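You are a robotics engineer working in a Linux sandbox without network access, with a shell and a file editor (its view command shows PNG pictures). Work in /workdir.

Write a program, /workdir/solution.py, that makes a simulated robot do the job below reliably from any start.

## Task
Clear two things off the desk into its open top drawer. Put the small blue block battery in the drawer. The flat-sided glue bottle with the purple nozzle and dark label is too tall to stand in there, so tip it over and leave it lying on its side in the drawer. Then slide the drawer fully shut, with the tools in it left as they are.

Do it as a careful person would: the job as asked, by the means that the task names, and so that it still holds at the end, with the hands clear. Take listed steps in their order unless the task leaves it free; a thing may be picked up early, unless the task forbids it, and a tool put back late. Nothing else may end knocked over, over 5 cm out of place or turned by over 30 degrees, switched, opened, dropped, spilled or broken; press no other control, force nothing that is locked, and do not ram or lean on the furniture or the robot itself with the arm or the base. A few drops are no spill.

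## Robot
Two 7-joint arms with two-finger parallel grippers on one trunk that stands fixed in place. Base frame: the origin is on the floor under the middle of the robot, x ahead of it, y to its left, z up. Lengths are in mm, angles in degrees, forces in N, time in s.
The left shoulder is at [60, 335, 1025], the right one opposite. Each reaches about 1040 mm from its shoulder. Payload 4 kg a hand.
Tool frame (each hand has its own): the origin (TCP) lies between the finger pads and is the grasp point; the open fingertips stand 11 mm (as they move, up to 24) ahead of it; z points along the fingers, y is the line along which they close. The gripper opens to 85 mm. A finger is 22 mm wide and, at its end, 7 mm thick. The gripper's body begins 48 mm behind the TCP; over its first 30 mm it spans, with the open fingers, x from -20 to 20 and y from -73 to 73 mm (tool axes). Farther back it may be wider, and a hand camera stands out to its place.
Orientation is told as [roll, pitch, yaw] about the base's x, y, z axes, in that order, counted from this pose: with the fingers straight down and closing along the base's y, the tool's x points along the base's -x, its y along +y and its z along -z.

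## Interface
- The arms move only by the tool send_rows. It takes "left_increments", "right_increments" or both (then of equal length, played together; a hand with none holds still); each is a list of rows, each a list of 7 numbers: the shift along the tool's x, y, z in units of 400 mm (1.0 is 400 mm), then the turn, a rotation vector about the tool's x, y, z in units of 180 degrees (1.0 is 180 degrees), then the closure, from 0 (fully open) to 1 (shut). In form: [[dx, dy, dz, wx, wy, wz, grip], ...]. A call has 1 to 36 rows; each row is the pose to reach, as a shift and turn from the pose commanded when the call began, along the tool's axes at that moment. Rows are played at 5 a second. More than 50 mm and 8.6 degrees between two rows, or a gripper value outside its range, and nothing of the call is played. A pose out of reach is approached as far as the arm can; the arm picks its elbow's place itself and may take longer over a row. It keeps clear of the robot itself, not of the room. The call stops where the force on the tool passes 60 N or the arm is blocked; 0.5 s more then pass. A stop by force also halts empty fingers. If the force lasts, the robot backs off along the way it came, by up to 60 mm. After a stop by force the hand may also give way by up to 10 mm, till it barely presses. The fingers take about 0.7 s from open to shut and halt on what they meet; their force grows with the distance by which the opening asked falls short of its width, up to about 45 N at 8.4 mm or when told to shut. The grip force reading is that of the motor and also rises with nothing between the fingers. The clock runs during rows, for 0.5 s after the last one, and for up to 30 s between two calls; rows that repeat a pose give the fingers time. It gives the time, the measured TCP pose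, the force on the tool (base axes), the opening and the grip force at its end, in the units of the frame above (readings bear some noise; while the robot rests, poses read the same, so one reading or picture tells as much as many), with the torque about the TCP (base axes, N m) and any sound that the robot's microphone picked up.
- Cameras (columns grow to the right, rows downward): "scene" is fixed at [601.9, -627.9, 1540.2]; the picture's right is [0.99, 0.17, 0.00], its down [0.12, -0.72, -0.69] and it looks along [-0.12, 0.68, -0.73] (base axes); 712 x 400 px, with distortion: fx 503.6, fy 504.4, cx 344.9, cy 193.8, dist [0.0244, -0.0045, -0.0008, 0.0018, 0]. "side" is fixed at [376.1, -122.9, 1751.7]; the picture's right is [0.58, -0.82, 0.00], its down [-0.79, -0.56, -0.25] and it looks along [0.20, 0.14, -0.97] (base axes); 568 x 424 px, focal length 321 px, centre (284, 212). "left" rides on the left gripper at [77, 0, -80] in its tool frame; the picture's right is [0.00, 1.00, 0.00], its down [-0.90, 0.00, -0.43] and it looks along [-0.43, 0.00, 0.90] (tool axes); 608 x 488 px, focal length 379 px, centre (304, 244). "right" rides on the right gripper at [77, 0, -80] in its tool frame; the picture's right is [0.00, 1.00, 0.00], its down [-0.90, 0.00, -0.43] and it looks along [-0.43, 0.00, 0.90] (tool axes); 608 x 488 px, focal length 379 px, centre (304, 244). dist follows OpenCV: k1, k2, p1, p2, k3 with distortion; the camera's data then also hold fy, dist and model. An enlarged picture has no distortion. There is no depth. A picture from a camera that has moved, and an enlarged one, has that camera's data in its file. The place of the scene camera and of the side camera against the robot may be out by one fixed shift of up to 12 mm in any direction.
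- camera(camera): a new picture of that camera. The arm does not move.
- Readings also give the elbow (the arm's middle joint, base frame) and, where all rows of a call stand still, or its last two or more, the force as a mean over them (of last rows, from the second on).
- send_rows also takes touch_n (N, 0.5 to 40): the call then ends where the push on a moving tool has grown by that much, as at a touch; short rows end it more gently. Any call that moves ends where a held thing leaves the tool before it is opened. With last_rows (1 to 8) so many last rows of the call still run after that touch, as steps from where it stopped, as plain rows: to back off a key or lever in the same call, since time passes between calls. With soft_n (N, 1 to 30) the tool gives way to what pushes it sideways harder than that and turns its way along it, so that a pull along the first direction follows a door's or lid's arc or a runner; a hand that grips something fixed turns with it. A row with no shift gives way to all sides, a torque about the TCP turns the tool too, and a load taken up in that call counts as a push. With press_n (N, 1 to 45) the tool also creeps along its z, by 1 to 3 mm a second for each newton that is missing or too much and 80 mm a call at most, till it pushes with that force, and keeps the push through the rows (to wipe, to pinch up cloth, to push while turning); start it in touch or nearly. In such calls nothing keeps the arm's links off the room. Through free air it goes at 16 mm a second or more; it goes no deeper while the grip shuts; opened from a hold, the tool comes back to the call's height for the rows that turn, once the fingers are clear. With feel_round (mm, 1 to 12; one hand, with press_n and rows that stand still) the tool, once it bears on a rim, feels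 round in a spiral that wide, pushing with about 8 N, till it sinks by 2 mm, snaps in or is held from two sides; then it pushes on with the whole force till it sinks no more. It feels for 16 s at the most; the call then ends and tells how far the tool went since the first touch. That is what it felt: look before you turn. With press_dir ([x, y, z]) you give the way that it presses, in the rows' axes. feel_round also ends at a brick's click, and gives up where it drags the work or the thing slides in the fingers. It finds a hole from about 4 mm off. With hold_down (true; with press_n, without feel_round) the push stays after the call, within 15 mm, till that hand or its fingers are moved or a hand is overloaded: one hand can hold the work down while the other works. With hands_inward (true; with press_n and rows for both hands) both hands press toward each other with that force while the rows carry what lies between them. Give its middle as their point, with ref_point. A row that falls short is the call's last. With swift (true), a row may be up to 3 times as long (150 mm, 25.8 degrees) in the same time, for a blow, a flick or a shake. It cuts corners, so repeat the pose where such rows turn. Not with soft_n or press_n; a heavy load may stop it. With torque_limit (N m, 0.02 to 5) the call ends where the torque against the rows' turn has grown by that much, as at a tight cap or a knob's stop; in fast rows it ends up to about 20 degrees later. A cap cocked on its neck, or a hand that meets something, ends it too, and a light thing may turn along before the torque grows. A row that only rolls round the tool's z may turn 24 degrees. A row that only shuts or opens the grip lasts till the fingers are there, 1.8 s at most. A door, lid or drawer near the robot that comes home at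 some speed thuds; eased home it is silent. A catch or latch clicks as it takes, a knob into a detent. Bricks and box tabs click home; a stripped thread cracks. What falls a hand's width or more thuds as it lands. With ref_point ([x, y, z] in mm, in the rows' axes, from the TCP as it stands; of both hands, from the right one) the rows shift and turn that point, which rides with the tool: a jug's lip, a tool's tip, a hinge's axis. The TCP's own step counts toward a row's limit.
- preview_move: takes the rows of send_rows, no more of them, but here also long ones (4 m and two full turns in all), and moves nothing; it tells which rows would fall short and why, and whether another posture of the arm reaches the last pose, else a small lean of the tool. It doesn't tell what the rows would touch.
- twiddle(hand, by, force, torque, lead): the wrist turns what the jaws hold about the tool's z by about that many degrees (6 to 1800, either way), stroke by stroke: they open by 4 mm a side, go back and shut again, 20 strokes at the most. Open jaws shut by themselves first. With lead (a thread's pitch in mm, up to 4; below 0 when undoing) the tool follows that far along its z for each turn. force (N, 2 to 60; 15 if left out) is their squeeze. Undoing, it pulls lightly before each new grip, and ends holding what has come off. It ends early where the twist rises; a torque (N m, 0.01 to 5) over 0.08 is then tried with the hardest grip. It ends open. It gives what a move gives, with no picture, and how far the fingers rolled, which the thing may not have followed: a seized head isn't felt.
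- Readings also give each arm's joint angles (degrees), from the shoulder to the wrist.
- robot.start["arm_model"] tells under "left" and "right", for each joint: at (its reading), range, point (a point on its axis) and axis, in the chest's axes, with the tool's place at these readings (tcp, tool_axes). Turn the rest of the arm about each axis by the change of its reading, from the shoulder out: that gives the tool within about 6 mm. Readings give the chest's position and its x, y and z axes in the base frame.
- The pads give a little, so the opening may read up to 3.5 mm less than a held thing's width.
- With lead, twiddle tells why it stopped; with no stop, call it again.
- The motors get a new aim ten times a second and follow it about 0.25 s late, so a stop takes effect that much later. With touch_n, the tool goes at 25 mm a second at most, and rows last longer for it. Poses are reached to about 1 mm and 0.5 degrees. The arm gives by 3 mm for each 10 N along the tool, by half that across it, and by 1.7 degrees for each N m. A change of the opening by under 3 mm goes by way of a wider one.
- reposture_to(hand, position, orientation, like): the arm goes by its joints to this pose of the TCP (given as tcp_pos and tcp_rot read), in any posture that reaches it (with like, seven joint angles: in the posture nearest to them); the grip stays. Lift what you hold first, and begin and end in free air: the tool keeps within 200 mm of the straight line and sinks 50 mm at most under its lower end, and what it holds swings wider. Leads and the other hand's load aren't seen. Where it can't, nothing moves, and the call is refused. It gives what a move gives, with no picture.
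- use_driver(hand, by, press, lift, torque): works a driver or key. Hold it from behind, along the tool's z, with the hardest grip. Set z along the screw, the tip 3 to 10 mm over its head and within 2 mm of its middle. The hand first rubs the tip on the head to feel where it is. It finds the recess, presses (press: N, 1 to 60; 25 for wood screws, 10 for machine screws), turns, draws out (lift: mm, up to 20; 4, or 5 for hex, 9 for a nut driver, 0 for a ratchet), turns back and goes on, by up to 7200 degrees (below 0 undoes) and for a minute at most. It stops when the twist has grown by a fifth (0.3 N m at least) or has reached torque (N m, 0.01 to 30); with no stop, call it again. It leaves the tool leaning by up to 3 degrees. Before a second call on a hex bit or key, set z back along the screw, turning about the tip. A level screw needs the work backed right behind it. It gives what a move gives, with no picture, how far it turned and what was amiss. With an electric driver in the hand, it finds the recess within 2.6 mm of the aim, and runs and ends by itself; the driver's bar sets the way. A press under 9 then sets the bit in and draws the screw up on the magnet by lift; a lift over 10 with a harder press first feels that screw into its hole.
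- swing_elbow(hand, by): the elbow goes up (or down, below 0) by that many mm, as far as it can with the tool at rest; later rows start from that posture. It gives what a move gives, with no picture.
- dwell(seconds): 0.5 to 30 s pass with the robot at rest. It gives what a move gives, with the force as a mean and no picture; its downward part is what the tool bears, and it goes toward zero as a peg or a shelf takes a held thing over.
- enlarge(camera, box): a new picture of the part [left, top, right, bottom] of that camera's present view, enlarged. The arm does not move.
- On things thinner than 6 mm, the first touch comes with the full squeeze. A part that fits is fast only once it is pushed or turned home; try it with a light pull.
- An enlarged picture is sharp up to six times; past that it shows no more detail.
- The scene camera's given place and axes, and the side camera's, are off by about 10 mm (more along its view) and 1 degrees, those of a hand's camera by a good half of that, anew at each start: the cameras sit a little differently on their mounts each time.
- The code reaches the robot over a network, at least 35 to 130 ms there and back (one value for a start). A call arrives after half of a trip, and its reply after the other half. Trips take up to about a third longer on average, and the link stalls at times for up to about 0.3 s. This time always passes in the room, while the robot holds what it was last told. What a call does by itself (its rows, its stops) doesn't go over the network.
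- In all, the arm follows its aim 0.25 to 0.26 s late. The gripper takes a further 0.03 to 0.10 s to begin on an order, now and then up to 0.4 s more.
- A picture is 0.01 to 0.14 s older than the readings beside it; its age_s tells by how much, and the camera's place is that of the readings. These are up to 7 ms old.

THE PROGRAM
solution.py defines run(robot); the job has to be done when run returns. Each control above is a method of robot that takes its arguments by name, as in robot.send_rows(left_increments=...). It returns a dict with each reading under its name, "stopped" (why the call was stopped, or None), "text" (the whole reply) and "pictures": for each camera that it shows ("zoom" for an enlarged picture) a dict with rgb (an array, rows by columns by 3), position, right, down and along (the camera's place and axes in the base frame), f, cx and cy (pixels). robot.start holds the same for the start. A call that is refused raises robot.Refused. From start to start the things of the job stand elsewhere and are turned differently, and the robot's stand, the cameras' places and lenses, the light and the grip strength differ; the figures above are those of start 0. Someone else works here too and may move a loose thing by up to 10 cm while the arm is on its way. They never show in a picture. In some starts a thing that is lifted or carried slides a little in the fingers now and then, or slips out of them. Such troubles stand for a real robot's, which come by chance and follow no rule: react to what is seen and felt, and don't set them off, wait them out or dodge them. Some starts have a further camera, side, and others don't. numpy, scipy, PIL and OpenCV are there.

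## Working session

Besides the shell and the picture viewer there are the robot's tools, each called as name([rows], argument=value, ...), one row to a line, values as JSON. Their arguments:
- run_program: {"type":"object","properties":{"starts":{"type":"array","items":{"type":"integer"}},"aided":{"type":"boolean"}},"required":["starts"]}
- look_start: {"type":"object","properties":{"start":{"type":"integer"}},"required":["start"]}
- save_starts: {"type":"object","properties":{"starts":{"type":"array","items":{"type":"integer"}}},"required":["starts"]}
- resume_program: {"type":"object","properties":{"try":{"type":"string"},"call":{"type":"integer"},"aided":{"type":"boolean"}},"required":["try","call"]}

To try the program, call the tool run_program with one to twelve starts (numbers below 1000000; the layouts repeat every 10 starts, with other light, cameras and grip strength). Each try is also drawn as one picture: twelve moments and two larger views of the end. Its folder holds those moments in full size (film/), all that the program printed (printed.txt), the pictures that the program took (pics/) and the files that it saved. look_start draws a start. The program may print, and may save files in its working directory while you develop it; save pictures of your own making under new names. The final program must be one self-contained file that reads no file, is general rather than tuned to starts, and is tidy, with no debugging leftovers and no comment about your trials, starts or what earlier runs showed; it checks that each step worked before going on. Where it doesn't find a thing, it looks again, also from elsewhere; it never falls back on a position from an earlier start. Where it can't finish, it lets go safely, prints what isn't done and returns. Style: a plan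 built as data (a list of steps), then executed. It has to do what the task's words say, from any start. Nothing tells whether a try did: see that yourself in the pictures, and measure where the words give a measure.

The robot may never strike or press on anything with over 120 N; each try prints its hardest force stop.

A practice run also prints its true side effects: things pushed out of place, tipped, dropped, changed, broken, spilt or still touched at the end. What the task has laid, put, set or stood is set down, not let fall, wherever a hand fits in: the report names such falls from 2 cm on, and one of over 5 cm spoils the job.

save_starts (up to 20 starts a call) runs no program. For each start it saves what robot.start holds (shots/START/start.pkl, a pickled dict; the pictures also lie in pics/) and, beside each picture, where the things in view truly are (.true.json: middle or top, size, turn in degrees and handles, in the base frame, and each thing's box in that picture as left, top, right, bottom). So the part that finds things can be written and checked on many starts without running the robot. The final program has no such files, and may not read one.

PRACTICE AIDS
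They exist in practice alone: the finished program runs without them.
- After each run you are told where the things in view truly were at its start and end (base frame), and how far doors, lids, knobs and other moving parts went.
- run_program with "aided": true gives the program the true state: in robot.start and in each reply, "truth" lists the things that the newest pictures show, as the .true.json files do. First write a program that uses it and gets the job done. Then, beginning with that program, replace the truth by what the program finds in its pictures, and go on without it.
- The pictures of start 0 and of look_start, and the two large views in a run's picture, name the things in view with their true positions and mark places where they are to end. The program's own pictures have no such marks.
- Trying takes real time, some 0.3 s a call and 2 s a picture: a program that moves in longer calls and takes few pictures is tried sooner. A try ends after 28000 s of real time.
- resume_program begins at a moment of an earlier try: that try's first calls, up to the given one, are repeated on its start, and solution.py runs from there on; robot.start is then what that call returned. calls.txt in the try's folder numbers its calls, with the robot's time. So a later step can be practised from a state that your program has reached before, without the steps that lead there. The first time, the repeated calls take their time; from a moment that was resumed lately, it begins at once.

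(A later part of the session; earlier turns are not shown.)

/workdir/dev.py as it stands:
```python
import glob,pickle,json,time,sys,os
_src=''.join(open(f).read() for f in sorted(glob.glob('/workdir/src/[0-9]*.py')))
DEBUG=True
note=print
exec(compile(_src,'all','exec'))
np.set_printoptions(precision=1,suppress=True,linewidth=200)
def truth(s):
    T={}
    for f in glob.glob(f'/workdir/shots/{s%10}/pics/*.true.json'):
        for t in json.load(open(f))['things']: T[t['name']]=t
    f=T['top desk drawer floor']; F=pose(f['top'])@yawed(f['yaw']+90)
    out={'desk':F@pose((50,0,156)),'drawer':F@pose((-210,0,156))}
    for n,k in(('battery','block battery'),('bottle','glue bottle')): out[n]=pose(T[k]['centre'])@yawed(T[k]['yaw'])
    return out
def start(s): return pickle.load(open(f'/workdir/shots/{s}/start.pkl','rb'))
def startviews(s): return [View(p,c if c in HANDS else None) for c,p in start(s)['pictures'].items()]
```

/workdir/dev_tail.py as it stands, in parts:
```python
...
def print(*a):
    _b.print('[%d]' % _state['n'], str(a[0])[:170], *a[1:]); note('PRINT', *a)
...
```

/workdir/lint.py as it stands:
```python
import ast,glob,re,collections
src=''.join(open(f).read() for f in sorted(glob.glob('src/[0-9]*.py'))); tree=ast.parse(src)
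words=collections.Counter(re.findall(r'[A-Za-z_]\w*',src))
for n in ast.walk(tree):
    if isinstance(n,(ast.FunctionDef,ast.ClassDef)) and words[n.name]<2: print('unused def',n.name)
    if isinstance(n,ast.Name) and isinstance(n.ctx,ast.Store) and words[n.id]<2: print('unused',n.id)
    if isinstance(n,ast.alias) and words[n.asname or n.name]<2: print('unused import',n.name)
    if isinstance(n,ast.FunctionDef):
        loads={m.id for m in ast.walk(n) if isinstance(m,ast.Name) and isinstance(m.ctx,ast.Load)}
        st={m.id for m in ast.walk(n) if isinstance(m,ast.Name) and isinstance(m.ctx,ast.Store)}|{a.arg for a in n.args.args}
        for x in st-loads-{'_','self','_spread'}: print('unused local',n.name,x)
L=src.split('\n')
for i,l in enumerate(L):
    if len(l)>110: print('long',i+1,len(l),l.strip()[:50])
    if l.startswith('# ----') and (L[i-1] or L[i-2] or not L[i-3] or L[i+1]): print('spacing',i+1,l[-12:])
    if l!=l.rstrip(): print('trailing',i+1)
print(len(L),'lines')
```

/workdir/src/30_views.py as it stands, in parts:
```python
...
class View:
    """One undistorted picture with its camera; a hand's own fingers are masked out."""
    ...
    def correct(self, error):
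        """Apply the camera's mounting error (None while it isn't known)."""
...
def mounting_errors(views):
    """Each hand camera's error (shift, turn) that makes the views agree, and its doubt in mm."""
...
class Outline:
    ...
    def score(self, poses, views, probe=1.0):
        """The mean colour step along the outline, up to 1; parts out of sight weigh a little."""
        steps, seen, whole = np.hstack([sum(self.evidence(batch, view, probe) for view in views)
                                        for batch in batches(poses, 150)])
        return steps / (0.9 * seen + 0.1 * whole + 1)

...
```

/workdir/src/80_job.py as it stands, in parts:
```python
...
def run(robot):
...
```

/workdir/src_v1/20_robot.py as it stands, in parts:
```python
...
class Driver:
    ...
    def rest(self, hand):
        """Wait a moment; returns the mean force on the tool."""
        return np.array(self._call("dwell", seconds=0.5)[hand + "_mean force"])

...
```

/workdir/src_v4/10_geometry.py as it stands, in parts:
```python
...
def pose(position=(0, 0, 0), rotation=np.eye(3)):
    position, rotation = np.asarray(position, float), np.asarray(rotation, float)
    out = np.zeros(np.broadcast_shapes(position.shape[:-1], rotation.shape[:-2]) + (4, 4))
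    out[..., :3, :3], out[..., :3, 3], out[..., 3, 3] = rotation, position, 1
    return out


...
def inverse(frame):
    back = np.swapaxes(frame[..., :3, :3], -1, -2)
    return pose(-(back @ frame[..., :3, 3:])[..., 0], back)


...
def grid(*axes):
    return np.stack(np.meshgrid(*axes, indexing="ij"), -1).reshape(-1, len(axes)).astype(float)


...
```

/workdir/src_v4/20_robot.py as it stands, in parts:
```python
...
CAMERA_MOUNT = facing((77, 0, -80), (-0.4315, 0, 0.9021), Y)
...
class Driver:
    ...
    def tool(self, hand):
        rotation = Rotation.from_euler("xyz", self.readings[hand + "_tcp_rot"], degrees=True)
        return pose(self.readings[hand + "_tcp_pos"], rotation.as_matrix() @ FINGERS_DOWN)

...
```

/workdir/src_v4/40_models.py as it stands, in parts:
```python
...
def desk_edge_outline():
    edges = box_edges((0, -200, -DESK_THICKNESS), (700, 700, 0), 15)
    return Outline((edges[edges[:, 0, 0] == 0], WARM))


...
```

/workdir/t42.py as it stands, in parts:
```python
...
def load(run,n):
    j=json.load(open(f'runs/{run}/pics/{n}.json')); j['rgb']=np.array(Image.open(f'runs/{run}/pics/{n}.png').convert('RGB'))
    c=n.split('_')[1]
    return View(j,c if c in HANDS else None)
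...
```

```bash
cd /workdir; cat > t45.py <<'EOF'
from t42 import *
import multiprocessing as mp
def one(run):
    cv2.setNumThreads(1)
    names=[os.path.basename(f)[:-5] for f in sorted(glob.glob(f'runs/{run}/pics/*.json'))]
    first=[n for n in names if n.startswith('000')]; rest=[n for n in names if not n.startswith('000')]
    vs=[load(run,n) for n in first]; T=truth(int(run.split('start')[1])); out=run; edge=desk_edge_outline()
    def margin(views,probe):
        off=np.arange(-180,120,2); s=edge.score(T['desk']@pose(grid(off,[0],[0])),views,probe); far=np.abs(off)>20
        return ' true %.2f rival %.2f at %d;'%(s[~far].max(),s[far].max(),off[far][s[far].argmax()])
    out+=margin(vs,6)
    for k in range(2 if '307' in run else 1):
        vs+=[load(run,n) for n in rest[8*k:8*k+8]]
        hv=[v for v in vs if v.hand]
        e,d=mounting_errors(hv)
        for v in hv: v.correct(e[v.hand])
        out+=margin(hv[-10:],3)
    return out
if __name__=='__main__':
    runs=['025_start307']+[r[5:] for r in sorted(glob.glob('runs/02[01245]_*')) if '307' not in r]
    with mp.get_context('spawn').Pool(2) as p:
        for r in p.imap(one,runs): print(r,flush=True)
EOF
timeout 575 python t45.py
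```

```text
025_start307 true 0.37 rival 0.19 at 62; true 0.18 rival 0.22 at 64; true 0.45 rival 0.14 at 68;
020_start44 true 0.29 rival 0.28 at -22; true 0.43 rival 0.15 at 68;
020_start45 true 0.47 rival 0.20 at 58; true 0.37 rival 0.16 at 70;
020_start47 true 0.46 rival 0.13 at -50; true 0.35 rival 0.09 at 68;
020_start63 true 0.49 rival 0.17 at -24; true 0.54 rival 0.16 at 70;
020_start72 true 0.39 rival 0.24 at 64; true 0.46 rival 0.15 at 68;
020_start83 true 0.29 rival 0.15 at 50; true 0.40 rival 0.13 at 70;
021_start200 true 0.29 rival 0.26 at 72; true 0.45 rival 0.16 at 70;
021_start201 true 0.30 rival 0.27 at 60; true 0.46 rival 0.14 at 68;
021_start202 true 0.27 rival 0.30 at 74; true 0.39 rival 0.13 at 68;
021_start203 true 0.21 rival 0.25 at 64; true 0.38 rival 0.15 at 68;
021_start204 true 0.46 rival 0.18 at 68; true 0.48 rival 0.16 at 70;
021_start205 true 0.28 rival 0.25 at 82; true 0.46 rival 0.14 at 70;
022_start206 true 0.28 rival 0.13 at -150; true 0.41 rival 0.07 at -34;
022_start207 true 0.31 rival 0.13 at -48; true 0.40 rival 0.09 at 68;
022_start208 true 0.38 rival 0.22 at 60; true 0.44 rival 0.16 at 68;
022_start209 true 0.16 rival 0.20 at 72; true 0.43 rival 0.16 at 68;
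022_start211 true 0.26 rival 0.16 at -122; true 0.50 rival 0.15 at 68;
022_start213 true 0.18 rival 0.26 at 58; true 0.43 rival 0.14 at 68;
024_start300 true 0.30 rival 0.18 at 76; true 0.48 rival 0.15 at 70;
024_start301 true 0.27 rival 0.18 at 82; true 0.38 rival 0.13 at 68;
024_start302 true 0.19 rival 0.19 at -24; true 0.37 rival 0.16 at 68;
024_start303 true 0.21 rival 0.23 at 80; true 0.27 rival 0.14 at 70;
024_start304 true 0.32 rival 0.25 at 70; true 0.44 rival 0.17 at 68;
024_start305 true 0.41 rival 0.29 at 72; true 0.35 rival 0.20 at 68;
025_start306 true 0.23 rival 0.26 at -22; true 0.36 rival 0.10 at 80;
025_start308 true 0.28 rival 0.27 at -22; true 0.48 rival 0.13 at 68;
025_start309 true 0.24 rival 0.22 at 56; true 0.45 rival 0.14 at 68;
025_start310 true 0.38 rival 0.20 at 76; true 0.38 rival 0.15 at 80;
025_start311 true 0.27 rival 0.18 at 64; true 0.41 rival 0.13 at 70;
```

```bash
cd /workdir; python lint.py; rm -rf src_v5; cp -r src src_v5; cat src/[0-9]*.py > solution.py; python -c "import solution"; md5sum solution.py; awk 'length>110' solution.py | wc -l
```

```text
unused def run
1766 lines
43c25acfab759db8d12abe9a6e230988  solution.py
0
```

run_program(starts=[400,401,402,403,404,405])

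```text
start 400: the program ran to its end; ended at 518 s after 189 calls; force stops 0; side effects: none; picture: runs/026_start400/film.png
truly, at the start (base frame, mm): block battery middle [701.0, 167.0, 774.0], turned -126.0 degrees; top desk drawer floor top [640.0, -170.0, 594.0], turned -90.0 degrees; glue bottle middle [861.0, 250.0, 837.0], turned 162.0 degrees; top desk drawer middle [643.0, -170.0, 621.0], slid to 300.0 (shut 0.0, open 380.0); tape measure middle [505.0, -280.0, 627.0], turned -82.0 degrees; insulating tape middle [515.0, -125.0, 603.0], turned -50.0 degrees
truly, at the end (base frame, mm): block battery middle [836.0, -210.0, 618.0], turned 120.0 degrees; glue bottle middle [968.0, -97.0, 615.0], turned 12.0 degrees; top desk drawer middle [943.0, -170.0, 621.0], slid to -0.0 (shut 0.0, open 380.0)
truly, parts that move: top desk drawer slides from 0 (shut) to 380 (open) mm: 300 at the start, -0 to 371.2 on the way, -0 at the end; tester slider slides from 0 (shut) to 14 (open) mm: -0 at the start, -0 to -0 on the way, -0 at the end; connector lever seven turns from 0 (shut) to 16 (open) degrees: -0 at the start, -0 to -0 on the way, -0 at the end; connector lever five turns from 0 (shut) to 16 (open) degrees: -0 at the start, -0 to -0 on the way, -0 at the end; connector lever eight turns from 0 (shut) to 16 (open) degrees: -0 at the start, -0 to -0 on the way, -0 at the end; sprung jaw slides from 0 (shut) to 3 (open) mm: -0 at the start, -0 to -0 on the way, -0 at the end; middle desk drawer slides from 0 (shut) to 380 (open) mm: 0 at the start, 0 to 0 on the way, 0 at the end
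Done.

start 401: the program ran to its end; ended at 529 s after 212 calls; force stops 0; side effects: none; picture: runs/026_start401/film.png
truly, at the start (base frame, mm): block battery middle [864.0, 205.0, 774.0], turned -78.0 degrees; top desk drawer floor top [640.0, -120.0, 594.0], turned -90.0 degrees; glue bottle middle [784.0, 188.0, 837.0], turned 144.0 degrees; top desk drawer middle [643.0, -120.0, 621.0], slid to 300.0 (shut 0.0, open 380.0); tape measure middle [505.0, -230.0, 627.0], turned -82.0 degrees; insulating tape middle [510.0, 0.0, 603.0], turned -90.0 degrees; microfibre cloth middle [842.0, -182.0, 753.0]; pliers middle [597.0, -132.0, 602.0], turned -86.0 degrees
truly, at the end (base frame, mm): block battery middle [907.0, -252.0, 618.0], turned -180.0 degrees; glue bottle middle [968.0, -47.0, 615.0], turned 6.0 degrees; top desk drawer middle [943.0, -120.0, 621.0], slid to -0.0 (shut 0.0, open 380.0)
truly, parts that move: top desk drawer slides from 0 (shut) to 380 (open) mm: 300 at the start, -0 to 368.9 on the way, -0 at the end; tester slider slides from 0 (shut) to 14 (open) mm: -0 at the start, -0 to -0 on the way, -0 at the end; sprung jaw slides from 0 (shut) to 3 (open) mm: -0 at the start, -0 to -0 on the way, -0 at the end; connector lever seven turns from 0 (shut) to 16 (open) degrees: -0 at the start, -0 to -0 on the way, -0 at the end; connector lever five turns from 0 (shut) to 16 (open) degrees: -0 at the start, -0 to -0 on the way, -0 at the end; connector lever eight turns from 0 (shut) to 16 (open) degrees: -0 at the start, -0 to -0 on the way, -0 at the end; connector lever six turns from 0 (shut) to 16 (open) degrees: -0 at the start, -0 to -0 on the way, -0 at the end; middle desk drawer slides from 0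 (shut) to 380 (open) mm: 0 at the start, 0 to 0 on the way, 0 at the end
put the battery in the drawer: the battery seemed to have been moved
Done.

start 402: the program ran to its end; ended at 442 s after 175 calls; force stops 0; side effects: none; picture: runs/026_start402/film.png
truly, at the start (base frame, mm): block battery middle [896.0, 196.0, 774.0], turned -12.0 degrees; top desk drawer floor top [640.0, -120.0, 594.0], turned -90.0 degrees; glue bottle middle [875.0, 284.0, 837.0], turned 23.0 degrees; top desk drawer middle [643.0, -120.0, 621.0], slid to 300.0 (shut 0.0, open 380.0); tape measure middle [505.0, -230.0, 627.0], turned -82.0 degrees
truly, at the end (base frame, mm): block battery middle [837.0, -162.0, 618.0], turned -119.0 degrees; glue bottle middle [957.0, -36.0, 615.0], turned -126.0 degrees; top desk drawer middle [943.0, -120.0, 621.0], slid to -0.0 (shut 0.0, open 380.0)
truly, parts that move: top desk drawer slides from 0 (shut) to 380 (open) mm: 300 at the start, -0 to 368 on the way, -0 at the end; tester slider slides from 0 (shut) to 14 (open) mm: -0 at the start, -0 to -0 on the way, -0 at the end; sprung jaw slides from 0 (shut) to 3 (open) mm: -0 at the start, -0 to -0 on the way, -0 at the end; connector lever seven turns from 0 (shut) to 16 (open) degrees: -0 at the start, -0 to -0 on the way, -0 at the end; connector lever five turns from 0 (shut) to 16 (open) degrees: -0 at the start, -0 to -0 on the way, -0 at the end; connector lever eight turns from 0 (shut) to 16 (open) degrees: -0 at the start, -0 to -0 on the way, -0 at the end; middle desk drawer slides from 0 (shut) to 380 (open) mm: 0 at the start, 0 to 0 on the way, 0 at the end
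Done.

start 403: the program ran to its end; ended at 522 s after 189 calls; force stops 0; side effects: none; picture: runs/026_start403/film.png
truly, at the start (base frame, mm): block battery middle [904.0, 222.0, 774.0], turned -88.0 degrees; top desk drawer floor top [640.0, -120.0, 594.0], turned -90.0 degrees; glue bottle middle [776.0, 130.0, 837.0], turned 137.0 degrees; top desk drawer middle [643.0, -120.0, 621.0], slid to 300.0 (shut 0.0, open 380.0); tape measure middle [505.0, -230.0, 627.0], turned -82.0 degrees; pliers middle [597.0, -131.0, 602.0], turned -86.0 degrees; insulating tape middle [515.0, -75.0, 603.0], turned -50.0 degrees; microfibre cloth middle [842.0, -182.0, 753.0]
truly, at the end (base frame, mm): block battery middle [907.0, -253.0, 618.0], turned -180.0 degrees; glue bottle middle [965.0, -60.0, 615.0], turned 1.0 degrees; top desk drawer middle [943.0, -120.0, 621.0], slid to -0.0 (shut 0.0, open 380.0)
truly, parts that move: top desk drawer slides from 0 (shut) to 380 (open) mm: 300 at the start, -0 to 370.3 on the way, -0 at the end; tester slider slides from 0 (shut) to 14 (open) mm: -0 at the start, -0 to -0 on the way, -0 at the end; sprung jaw slides from 0 (shut) to 3 (open) mm: -0 at the start, -0 to -0 on the way, -0 at the end; connector lever seven turns from 0 (shut) to 16 (open) degrees: -0 at the start, -0 to -0 on the way, -0 at the end; connector lever eight turns from 0 (shut) to 16 (open) degrees: -0 at the start, -0 to -0 on the way, -0 at the end; connector lever five turns from 0 (shut) to 16 (open) degrees: -0 at the start, -0 to -0 on the way, -0 at the end; middle desk drawer slides from 0 (shut) to 380 (open) mm: 0 at the start, 0 to 0 on the way, 0 at the end
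Done.

start 404: the program ran to its end; ended at 449 s after 154 calls; force stops 0; side effects: none; picture: runs/026_start404/film.png
truly, at the start (base frame, mm): block battery middle [908.0, 327.0, 774.0], turned -161.0 degrees; top desk drawer floor top [640.0, -120.0, 594.0], turned -90.0 degrees; glue bottle middle [741.0, 415.0, 837.0], turned 134.0 degrees; top desk drawer middle [643.0, -120.0, 621.0], slid to 300.0 (shut 0.0, open 380.0)
truly, at the end (base frame, mm): block battery middle [834.0, -152.0, 618.0], turned 60.0 degrees; glue bottle middle [965.0, -47.0, 615.0], turned 12.0 degrees; top desk drawer middle [943.0, -120.0, 621.0], slid to -0.0 (shut 0.0, open 380.0)
truly, parts that move: top desk drawer slides from 0 (shut) to 380 (open) mm: 300 at the start, -0 to 367.9 on the way, -0 at the end; tester slider slides from 0 (shut) to 14 (open) mm: -0 at the start, -0 to -0 on the way, -0 at the end; sprung jaw slides from 0 (shut) to 3 (open) mm: -0 at the start, -0 to -0 on the way, -0 at the end; connector lever seven turns from 0 (shut) to 16 (open) degrees: -0 at the start, -0 to -0 on the way, -0 at the end; connector lever five turns from 0 (shut) to 16 (open) degrees: -0 at the start, -0 to -0 on the way, -0 at the end; middle desk drawer slides from 0 (shut) to 380 (open) mm: 0 at the start, 0 to 0 on the way, 0 at the end
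Done.

start 405: the program ran to its end; ended at 470 s after 188 calls; force stops 0; side effects: none; picture: runs/026_start405/film.png
truly, at the start (base frame, mm): block battery middle [778.0, 143.0, 774.0], turned -95.0 degrees; top desk drawer floor top [590.0, -120.0, 594.0], turned -90.0 degrees; glue bottle middle [813.0, 291.0, 837.0], turned -3.0 degrees; top desk drawer middle [593.0, -120.0, 621.0], slid to 300.0 (shut 0.0, open 380.0); insulating tape middle [460.0, 0.0, 603.0], turned -90.0 degrees
truly, at the end (base frame, mm): block battery middle [859.0, -253.0, 618.0], turned -180.0 degrees; glue bottle middle [920.0, -46.0, 615.0], turned -168.0 degrees; top desk drawer middle [893.0, -120.0, 621.0], slid to -0.0 (shut 0.0, open 380.0)
truly, parts that move: top desk drawer slides from 0 (shut) to 380 (open) mm: 300 at the start, -0 to 368 on the way, -0 at the end; tester slider slides from 0 (shut) to 14 (open) mm: -0 at the start, -0 to -0 on the way, -0 at the end; sprung jaw slides from 0 (shut) to 3 (open) mm: -0 at the start, -0 to -0 on the way, -0 at the end; connector lever seven turns from 0 (shut) to 16 (open) degrees: -0 at the start, -0 to -0 on the way, -0 at the end; connector lever five turns from 0 (shut) to 16 (open) degrees: -0 at the start, -0 to -0 on the way, -0 at the end; connector lever eight turns from 0 (shut) to 16 (open) degrees: -0 at the start, -0 to -0 on the way, -0 at the end
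carrying the glue bottle: the left hand was stopped on its way: it fell short
carrying the glue bottle: the left hand was stopped on its way: stopped in row 7 (left hand): the held thing left the tool; the commanded pose is now the measured one
Done.
```

```bash
cd /workdir; sed -n 95,160p runs/026_start405/calls.txt | tr '\n' ';'; echo; ls runs/026_start405/pics | grep png | tr '\n' ' '
```

```text
95 238.8 s camera;96 240.7 s send_rows;97 240.8 s camera;98 244.3 s send_rows;99 245.9 s send_rows;100 247.5 s send_rows;101 247.5 s camera;102 250.9 s preview_move;103 252.5 s send_rows;104 252.5 s camera;105 259.1 s send_rows;106 260.2 s send_rows;107 260.3 s camera;108 262.7 s preview_move;109 265.0 s send_rows;110 266.1 s send_rows;111 267.3 s send_rows;112 268.6 s send_rows;113 272.2 s send_rows;114 272.6 s preview_move;115 274.4 s send_rows;116 276.0 s send_rows;117 276.0 s camera;118 276.1 s preview_move;119 279.3 s send_rows;120 279.4 s camera;121 280.8 s preview_move;122 283.8 s send_rows;123 283.9 s camera;124 284.0 s preview_move;125 287.4 s send_rows;126 287.4 s camera;127 297.2 s preview_move;128 303.7 s send_rows;129 305.1 s send_rows;130 314.1 s reposture_to;131 314.1 s preview_move;132 315.7 s send_rows;133 316.9 s send_rows;134 316.9 s camera;135 320.4 s send_rows;136 320.4 s camera;137 322.5 s send_rows;138 322.6 s camera;139 326.0 s send_rows;140 327.6 s send_rows;141 329.2 s send_rows;142 329.2 s camera;143 337.9 s send_rows;144 337.9 s camera;145 347.0 s send_rows;146 347.1 s camera;147 353.9 s send_rows;148 355.1 s send_rows;149 356.4 s send_rows;150 359.0 s send_rows;151 363.5 s send_rows;152 363.6 s preview_move;153 365.7 s send_rows;154 367.1 s send_rows;155 367.1 s camera;156 367.2 s preview_move;157 370.1 s send_rows;158 370.1 s camera;159 371.5 s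 preview_move;160 377.2 s send_rows;
000_left.png 000_right.png 000_scene.png 000_side.png 007_right.png 011_right.png 018_right.png 024_left.png 028_left.png 031_left.png 034_left.png 038_left.png 059_left.png 063_left.png 066_left.png 069_left.png 076_left.png 079_left.png 081_left.png 099_right.png 102_right.png 112_left.png 114_left.png 116_left.png 121_left.png 124_left.png 128_left.png 139_left.png 142_left.png 145_left.png 148_left.png 158_right.png 160_right.png 162_right.png 166_right.png 169_right.png 171_right.png 181_right.png 184_right.png 
```

View /workdir/runs/026_start405/film.png

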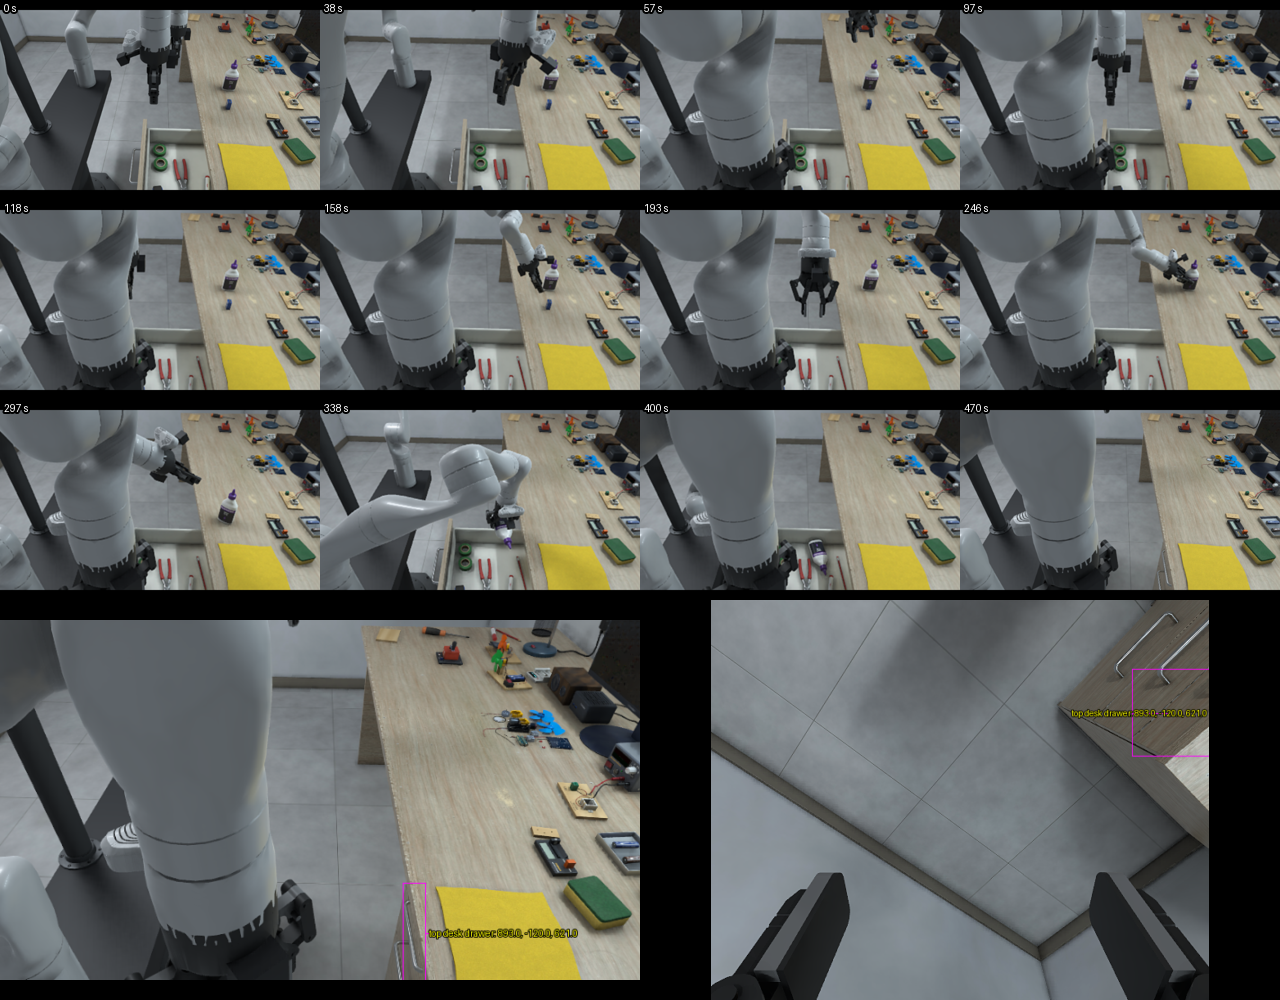

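```bash
cd /workdir; python - <<'EOF'
from dev import *
from PIL import Image
ims=[]
for n in ('121_left','124_left','128_left'):
    j=json.load(open(f'runs/026_start405/pics/{n}.json')); j['rgb']=np.array(Image.open(f'runs/026_start405/pics/{n}.png').convert('RGB'))
    v=View(j,'left'); tool=v.given@inverse(CAMERA_MOUNT); print(n,tool[:3,3],tool[:3,2]*10,tool[:3,0]*10)
    ims.append(cv2.resize(v.rgb,(456,366)))
Image.fromarray(np.hstack(ims)).save('viz/s405.png')
EOF
```

```text
121_left [805.  289.3 833.6] [ 8.7 -0.5 -4.9] [ 4.9 -0.3  8.7]
124_left [805.6 289.6 851.2] [ 8.7 -0.5 -4.9] [ 4.9 -0.3  8.7]
128_left [786.3  34.6 862.5] [ 6.7 -5.7 -4.8] [ 3.7 -3.   8.8]
```

View /workdir/viz/s405.png

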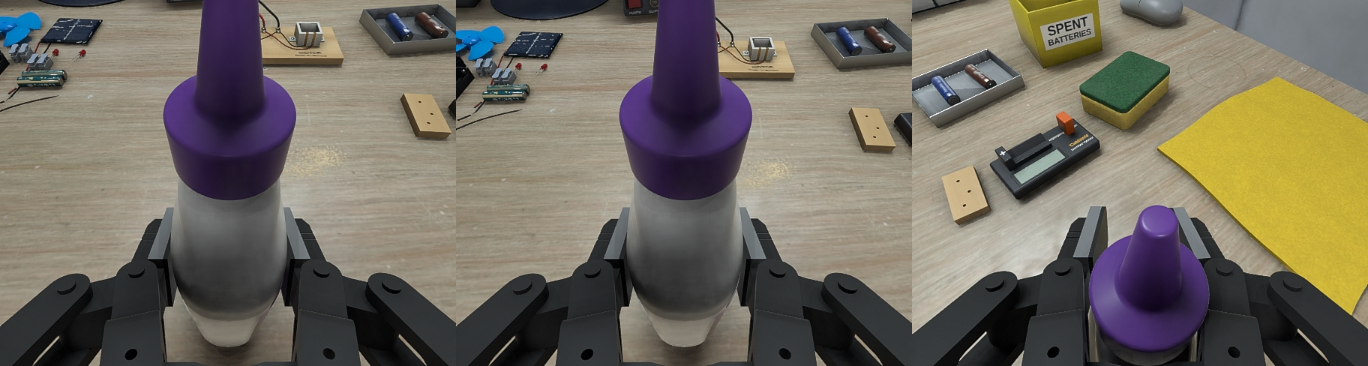

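run_program(starts=[406,407,408,409,410,413])

```text
start 406: the program ran to its end; ended at 432 s after 148 calls; force stops 0; side effects: none; picture: runs/027_start406/film.png
truly, at the start (base frame, mm): block battery middle [635.0, 246.0, 774.0], turned -37.0 degrees; top desk drawer floor top [750.0, -56.0, 594.0], turned -45.0 degrees; glue bottle middle [730.0, 146.0, 837.0], turned -139.0 degrees; top desk drawer middle [752.0, -54.0, 621.0], slid to 300.0 (shut 0.0, open 380.0); insulating tape middle [573.0, -63.0, 603.0], turned -45.0 degrees; insulating tape middle [629.0, -113.0, 603.0], turned -5.0 degrees; tape measure middle [732.0, -230.0, 627.0], turned -37.0 degrees
truly, at the end (base frame, mm): block battery middle [906.0, 48.0, 618.0], turned -75.0 degrees; glue bottle middle [931.0, 233.0, 615.0], turned 99.0 degrees; top desk drawer middle [964.0, 158.0, 621.0], slid to -0.0 (shut 0.0, open 380.0)
truly, parts that move: top desk drawer slides from 0 (shut) to 380 (open) mm: 300 at the start, -0 to 368.6 on the way, -0 at the end; tester slider slides from 0 (shut) to 14 (open) mm: -0 at the start, -0 to -0 on the way, -0 at the end; sprung jaw slides from 0 (shut) to 3 (open) mm: -0 at the start, -0 to -0 on the way, -0 at the end; middle desk drawer slides from 0 (shut) to 380 (open) mm: 0 at the start, 0 to 0 on the way, 0 at the end
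Done.

start 407: the program ran to its end; ended at 371 s after 140 calls; force stops 0; side effects: none; picture: runs/027_start407/film.png
truly, at the start (base frame, mm): block battery middle [481.0, 769.0, 774.0], turned 174.0 degrees; top desk drawer floor top [573.0, 333.0, 594.0], turned -45.0 degrees; glue bottle middle [519.0, 522.0, 837.0], turned 69.0 degrees; top desk drawer middle [575.0, 335.0, 621.0], slid to 300.0 (shut 0.0, open 380.0); tester slider middle [712.0, 726.0, 773.0], slid to -0.0 (shut 0.0, open 14.0); battery tester middle [682.0, 740.0, 764.0], turned -42.0 degrees; microfibre cloth middle [760.0, 432.0, 753.0]; drilled plywood offcut middle [633.0, 802.0, 754.0], turned 37.0 degrees; sponge middle [841.0, 616.0, 766.0]; pencil middle [650.0, 425.0, 598.0], turned -40.0 degrees
truly, at the end (base frame, mm): block battery middle [756.0, 440.0, 618.0], turned 165.0 degrees; glue bottle middle [783.0, 621.0, 615.0], turned 27.0 degrees; top desk drawer middle [787.0, 547.0, 621.0], slid to -0.0 (shut 0.0, open 380.0)
truly, parts that move: top desk drawer slides from 0 (shut) to 380 (open) mm: 300 at the start, -0 to 372.9 on the way, -0 at the end; tester slider slides from 0 (shut) to 14 (open) mm: -0 at the start, -0 to -0 on the way, -0 at the end; sprung jaw slides from 0 (shut) to 3 (open) mm: -0 at the start, -0 to -0 on the way, -0 at the end; middle desk drawer slides from 0 (shut) to 380 (open) mm: 0 at the start, 0 to 0 on the way, 0 at the end
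Done.

start 408: the program ran to its end; ended at 408 s after 158 calls; force stops 0; side effects: none; picture: runs/027_start408/film.png
truly, at the start (base frame, mm): block battery middle [718.0, 140.0, 774.0], turned 158.0 degrees; top desk drawer floor top [640.0, -70.0, 594.0], turned -90.0 degrees; glue bottle middle [799.0, 200.0, 837.0], turned -22.0 degrees; top desk drawer middle [643.0, -70.0, 621.0], slid to 300.0 (shut 0.0, open 380.0); tape measure middle [505.0, -180.0, 627.0], turned -82.0 degrees; microfibre cloth middle [842.0, -132.0, 753.0]
truly, at the end (base frame, mm): block battery middle [896.0, 61.0, 618.0], turned -90.0 degrees; glue bottle middle [976.0, -6.0, 615.0], turned 163.0 degrees; top desk drawer middle [943.0, -70.0, 621.0], slid to -0.0 (shut 0.0, open 380.0)
truly, parts that move: top desk drawer slides from 0 (shut) to 380 (open) mm: 300 at the start, -0 to 371 on the way, -0 at the end; tester slider slides from 0 (shut) to 14 (open) mm: -0 at the start, -0 to -0 on the way, -0 at the end; sprung jaw slides from 0 (shut) to 3 (open) mm: -0 at the start, -0 to -0 on the way, -0 at the end; middle desk drawer slides from 0 (shut) to 380 (open) mm: 0 at the start, 0 to 0 on the way, 0 at the end
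Done.

start 409: the program ran to its end; ended at 394 s after 158 calls; force stops 0; side effects: none; picture: runs/027_start409/film.png
truly, at the start (base frame, mm): block battery middle [659.0, -56.0, 774.0], turned -173.0 degrees; top desk drawer floor top [590.0, -170.0, 594.0], turned -90.0 degrees; glue bottle middle [848.0, 195.0, 837.0], turned -64.0 degrees; top desk drawer middle [593.0, -170.0, 621.0], slid to 300.0 (shut 0.0, open 380.0); insulating tape middle [460.0, -50.0, 603.0], turned -90.0 degrees; tape measure middle [455.0, -280.0, 627.0], turned -82.0 degrees; microfibre cloth middle [792.0, -232.0, 753.0]
truly, at the end (base frame, mm): block battery middle [846.0, -41.0, 618.0], turned -90.0 degrees; glue bottle middle [922.0, -97.0, 615.0], turned -168.0 degrees; top desk drawer middle [893.0, -170.0, 621.0], slid to -0.0 (shut 0.0, open 380.0)
truly, parts that move: top desk drawer slides from 0 (shut) to 380 (open) mm: 300 at the start, -0 to 369.4 on the way, -0 at the end; tester slider slides from 0 (shut) to 14 (open) mm: -0 at the start, -0 to -0 on the way, -0 at the end; middle desk drawer slides from 0 (shut) to 380 (open) mm: 0 at the start, 0 to 0 on the way, 0 at the end; sprung jaw slides from 0 (shut) to 3 (open) mm: -0 at the start, -0 to -0 on the way, -0 at the end; connector lever seven turns from 0 (shut) to 16 (open) degrees: -0 at the start, -0 to -0 on the way, -0 at the end
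Done.

start 410: the program ran to its end; ended at 700 s after 352 calls; force stops 0; side effects: glue bottle on the floor; glue bottle was dropped, not set down; picture: runs/027_start410/film.png
truly, at the start (base frame, mm): block battery middle [701.0, 167.0, 774.0], turned -126.0 degrees; top desk drawer floor top [640.0, -170.0, 594.0], turned -90.0 degrees; glue bottle middle [861.0, 250.0, 837.0], turned 162.0 degrees; top desk drawer middle [643.0, -170.0, 621.0], slid to 300.0 (shut 0.0, open 380.0)
truly, at the end (base frame, mm): block battery middle [466.0, -224.0, 618.0], turned 150.0 degrees; top desk drawer floor top [569.0, -170.0, 594.0], turned -90.0 degrees; glue bottle middle [505.0, 437.0, 21.0], turned 9.0 degrees; top desk drawer middle [572.0, -170.0, 621.0], slid to 370.7 (shut 0.0, open 380.0)
truly, parts that move: top desk drawer slides from 0 (shut) to 380 (open) mm: 300 at the start, 300 to 370.7 on the way, 370.7 at the end; tester slider slides from 0 (shut) to 14 (open) mm: -0 at the start, -0 to -0 on the way, -0 at the end; connector lever seven turns from 0 (shut) to 16 (open) degrees: -0 at the start, -0 to -0 on the way, -0 at the end; connector lever five turns from 0 (shut) to 16 (open) degrees: -0 at the start, -0 to -0 on the way, -0 at the end; connector lever eight turns from 0 (shut) to 16 (open) degrees: -0 at the start, -0 to -0 on the way, -0 at the end; connector lever six turns from 0 (shut) to 16 (open) degrees: -0 at the start, -0 to -0 on the way, -0 at the end; sprung jaw slides from 0 (shut) to 3 (open) mm: -0 at the start, -0 to -0 on the way, -0 at the end
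lay the glue bottle in the drawer: the glue bottle is nowhere to be seen
lay the glue bottle in the drawer: the glue bottle is nowhere to be seen
lay the glue bottle in the drawer: the glue bottle is nowhere to be seen
lay the glue bottle in the drawer: the glue bottle is nowhere to be seen
lay the glue bottle in the drawer: the glue bottle is nowhere to be seen
lay the glue bottle in the drawer: the glue bottle is nowhere to be seen
Not done: lay the glue bottle in the drawer; slide the drawer shut

start 413: the program ran to its end; ended at 516 s after 191 calls; force stops 0; side effects: none; picture: runs/027_start413/film.png
truly, at the start (base frame, mm): block battery middle [904.0, 222.0, 774.0], turned -88.0 degrees; top desk drawer floor top [640.0, -120.0, 594.0], turned -90.0 degrees; glue bottle middle [776.0, 130.0, 837.0], turned 137.0 degrees; top desk drawer middle [643.0, -120.0, 621.0], slid to 300.0 (shut 0.0, open 380.0); tape measure middle [505.0, -230.0, 627.0], turned -82.0 degrees; pliers middle [597.0, -132.0, 602.0], turned -86.0 degrees; insulating tape middle [515.0, -75.0, 603.0], turned -50.0 degrees; microfibre cloth middle [842.0, -182.0, 753.0]; insulating tape middle [510.0, 0.0, 603.0], turned -90.0 degrees; marker pen middle [700.0, -195.0, 603.0], turned -100.0 degrees
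truly, at the end (base frame, mm): block battery middle [926.0, -252.0, 618.0], turned -180.0 degrees; glue bottle middle [958.0, -36.0, 615.0], turned -132.0 degrees; top desk drawer middle [943.0, -120.0, 621.0], slid to -0.0 (shut 0.0, open 380.0)
truly, parts that move: top desk drawer slides from 0 (shut) to 380 (open) mm: 300 at the start, -0 to 370 on the way, -0 at the end; tester slider slides from 0 (shut) to 14 (open) mm: -0 at the start, -0 to -0 on the way, -0 at the end; sprung jaw slides from 0 (shut) to 3 (open) mm: -0 at the start, -0 to -0 on the way, -0 at the end; middle desk drawer slides from 0 (shut) to 380 (open) mm: 0 at the start, 0 to 0 on the way, 0 at the end; connector lever seven turns from 0 (shut) to 16 (open) degrees: -0 at the start, -0 to -0 on the way, -0 at the end; connector lever five turns from 0 (shut) to 16 (open) degrees: -0 at the start, -0 to -0 on the way, -0 at the end; connector lever eight turns from 0 (shut) to 16 (open) degrees: -0 at the start, -0 to -0 on the way, -0 at the end; connector lever six turns from 0 (shut) to 16 (open) degrees: -0 at the start, -0 to -0 on the way, -0 at the end
put the battery in the drawer: the battery seemed to have been moved
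Done.
```

```bash
cd /workdir; sed -n 95,160p runs/027_start410/calls.txt | tr '\n' ';'; echo; ls runs/027_start410/film | tr '\n' ' '; python - <<'EOF'
from dev import *
from PIL import Image
ims=[]
fs=[f for f in sorted(glob.glob('runs/027_start410/pics/*.json')) if 84<int(os.path.basename(f)[:3])<175]
for f in fs[:20]:
    n=os.path.basename(f)[:-5]
    j=json.load(open(f)); j['rgb']=np.array(Image.open(f[:-5]+'.png').convert('RGB'))
    v=View(j,n[4:]); tool=v.given@inverse(CAMERA_MOUNT); print(n,tool[:3,3],tool[:3,2]*10,tool[:3,0]*10)
    im=cv2.resize(v.rgb,(260,208)); cv2.putText(im,n,(4,16),0,.5,(255,255,0),1); ims.append(im)
while len(ims)%5: ims.append(0*ims[0])
Image.fromarray(np.vstack([np.hstack(ims[i:i+5]) for i in range(0,len(ims),5)])).save('viz/s410.png')
EOF
```

```text
95 266.4 s send_rows;96 267.9 s send_rows;97 281.0 s reposture_to;98 281.2 s preview_move;99 282.8 s send_rows;100 284.4 s send_rows;101 284.6 s camera;102 287.6 s send_rows;103 287.7 s camera;104 289.7 s send_rows;105 289.9 s camera;106 293.4 s send_rows;107 295.0 s send_rows;108 296.6 s send_rows;109 296.7 s camera;110 301.6 s send_rows;111 301.7 s camera;112 303.7 s preview_move;113 305.6 s send_rows;114 305.7 s camera;115 308.3 s preview_move;116 309.7 s send_rows;117 309.8 s camera;118 315.3 s send_rows;119 316.5 s send_rows;120 318.0 s send_rows;121 319.2 s send_rows;122 320.8 s send_rows;123 322.0 s send_rows;124 323.3 s send_rows;125 324.7 s send_rows;126 327.3 s send_rows;127 330.1 s send_rows;128 330.2 s preview_move;129 331.9 s send_rows;130 333.5 s send_rows;131 333.6 s camera;132 333.8 s preview_move;133 336.2 s send_rows;134 336.3 s camera;135 336.8 s preview_move;136 338.3 s send_rows;137 338.4 s camera;138 338.6 s preview_move;139 341.2 s send_rows;140 341.3 s camera;141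 341.8 s preview_move;142 343.8 s send_rows;143 343.9 s camera;144 344.1 s preview_move;145 346.7 s send_rows;146 346.8 s camera;147 347.3 s preview_move;148 352.1 s send_rows;149 352.2 s preview_move;150 354.9 s send_rows;151 355.0 s camera;152 355.1 s preview_move;153 357.6 s send_rows;154 357.7 s camera;155 358.1 s preview_move;156 360.4 s send_rows;157 360.5 s camera;158 360.6 s preview_move;159 363.3 s send_rows;160 363.4 s camera;
00_0s.png 01_38s.png 02_75s.png 03_123s.png 04_155s.png 05_225s.png 06_281s.png 07_352s.png 08_419s.png 09_494s.png 10_627s.png 11_700s.png 086_left [ 674.8  183.2 1039.6] [ 2.2 -1.5 -9.6] [ 7.9 -5.5  2.6]
088_left [674.6 183.3 889.7] [ 2.1 -1.5 -9.6] [ 7.9 -5.5  2.6]
090_left [688.6 174.  831.5] [ 2.1 -1.5 -9.7] [ 8.  -5.5  2.6]
108_right [ 399.  -413.6 1096.3] [-0.2  5.7 -8.2] [-5.4  6.8  4.9]
111_right [ 412.7 -127.2 1042.7] [ -0.    0.1 -10. ] [-5.   8.6  0.1]
121_left [ 764.4  280.8 1039.2] [ 8.2 -2.9 -5. ] [ 4.7 -1.7  8.7]
123_left [763.4 282.  869.6] [ 8.2 -3.  -5. ] [ 4.7 -1.6  8.7]
125_left [812.7 265.2 839.3] [ 8.2 -3.  -5. ] [ 4.7 -1.6  8.7]
130_left [853.5 249.5 834.6] [ 8.2 -2.9 -5. ] [ 4.7 -1.6  8.7]
132_left [783.1 126.  837.8] [ 8.2  2.8 -5. ] [4.7 1.7 8.7]
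135_left [794.9 130.1 867.1] [ 7.3  2.5 -6.4] [6.  2.3 7.7]
138_left [801.1 131.2 874.9] [ 7.4  2.6 -6.3] [5.8 2.3 7.8]
154_left [ 672.6   59.5 1055.7] [ 5.7  3.3 -7.6] [6.6 3.8 6.5]
157_left [ 746.1  223.9 1071.5] [ 3.5 -3.2 -8.8] [9.4 1.2 3.3]
160_left [ 765.5  222.2 1042.1] [ 3.5 -3.2 -8.8] [9.4 1.2 3.3]
163_left [ 723.9   67.3 1042.5] [ 4.7  1.  -8.8] [ 7.5 -5.8  3.3]
166_left [ 698.2  231.7 1072.9] [ 5.7  2.9 -7.7] [ 7.1 -6.4  2.9]
169_left [ 778.8  401.  1053.9] [ 4.2 -0.4 -9. ] [9.1 0.2 4.2]
```

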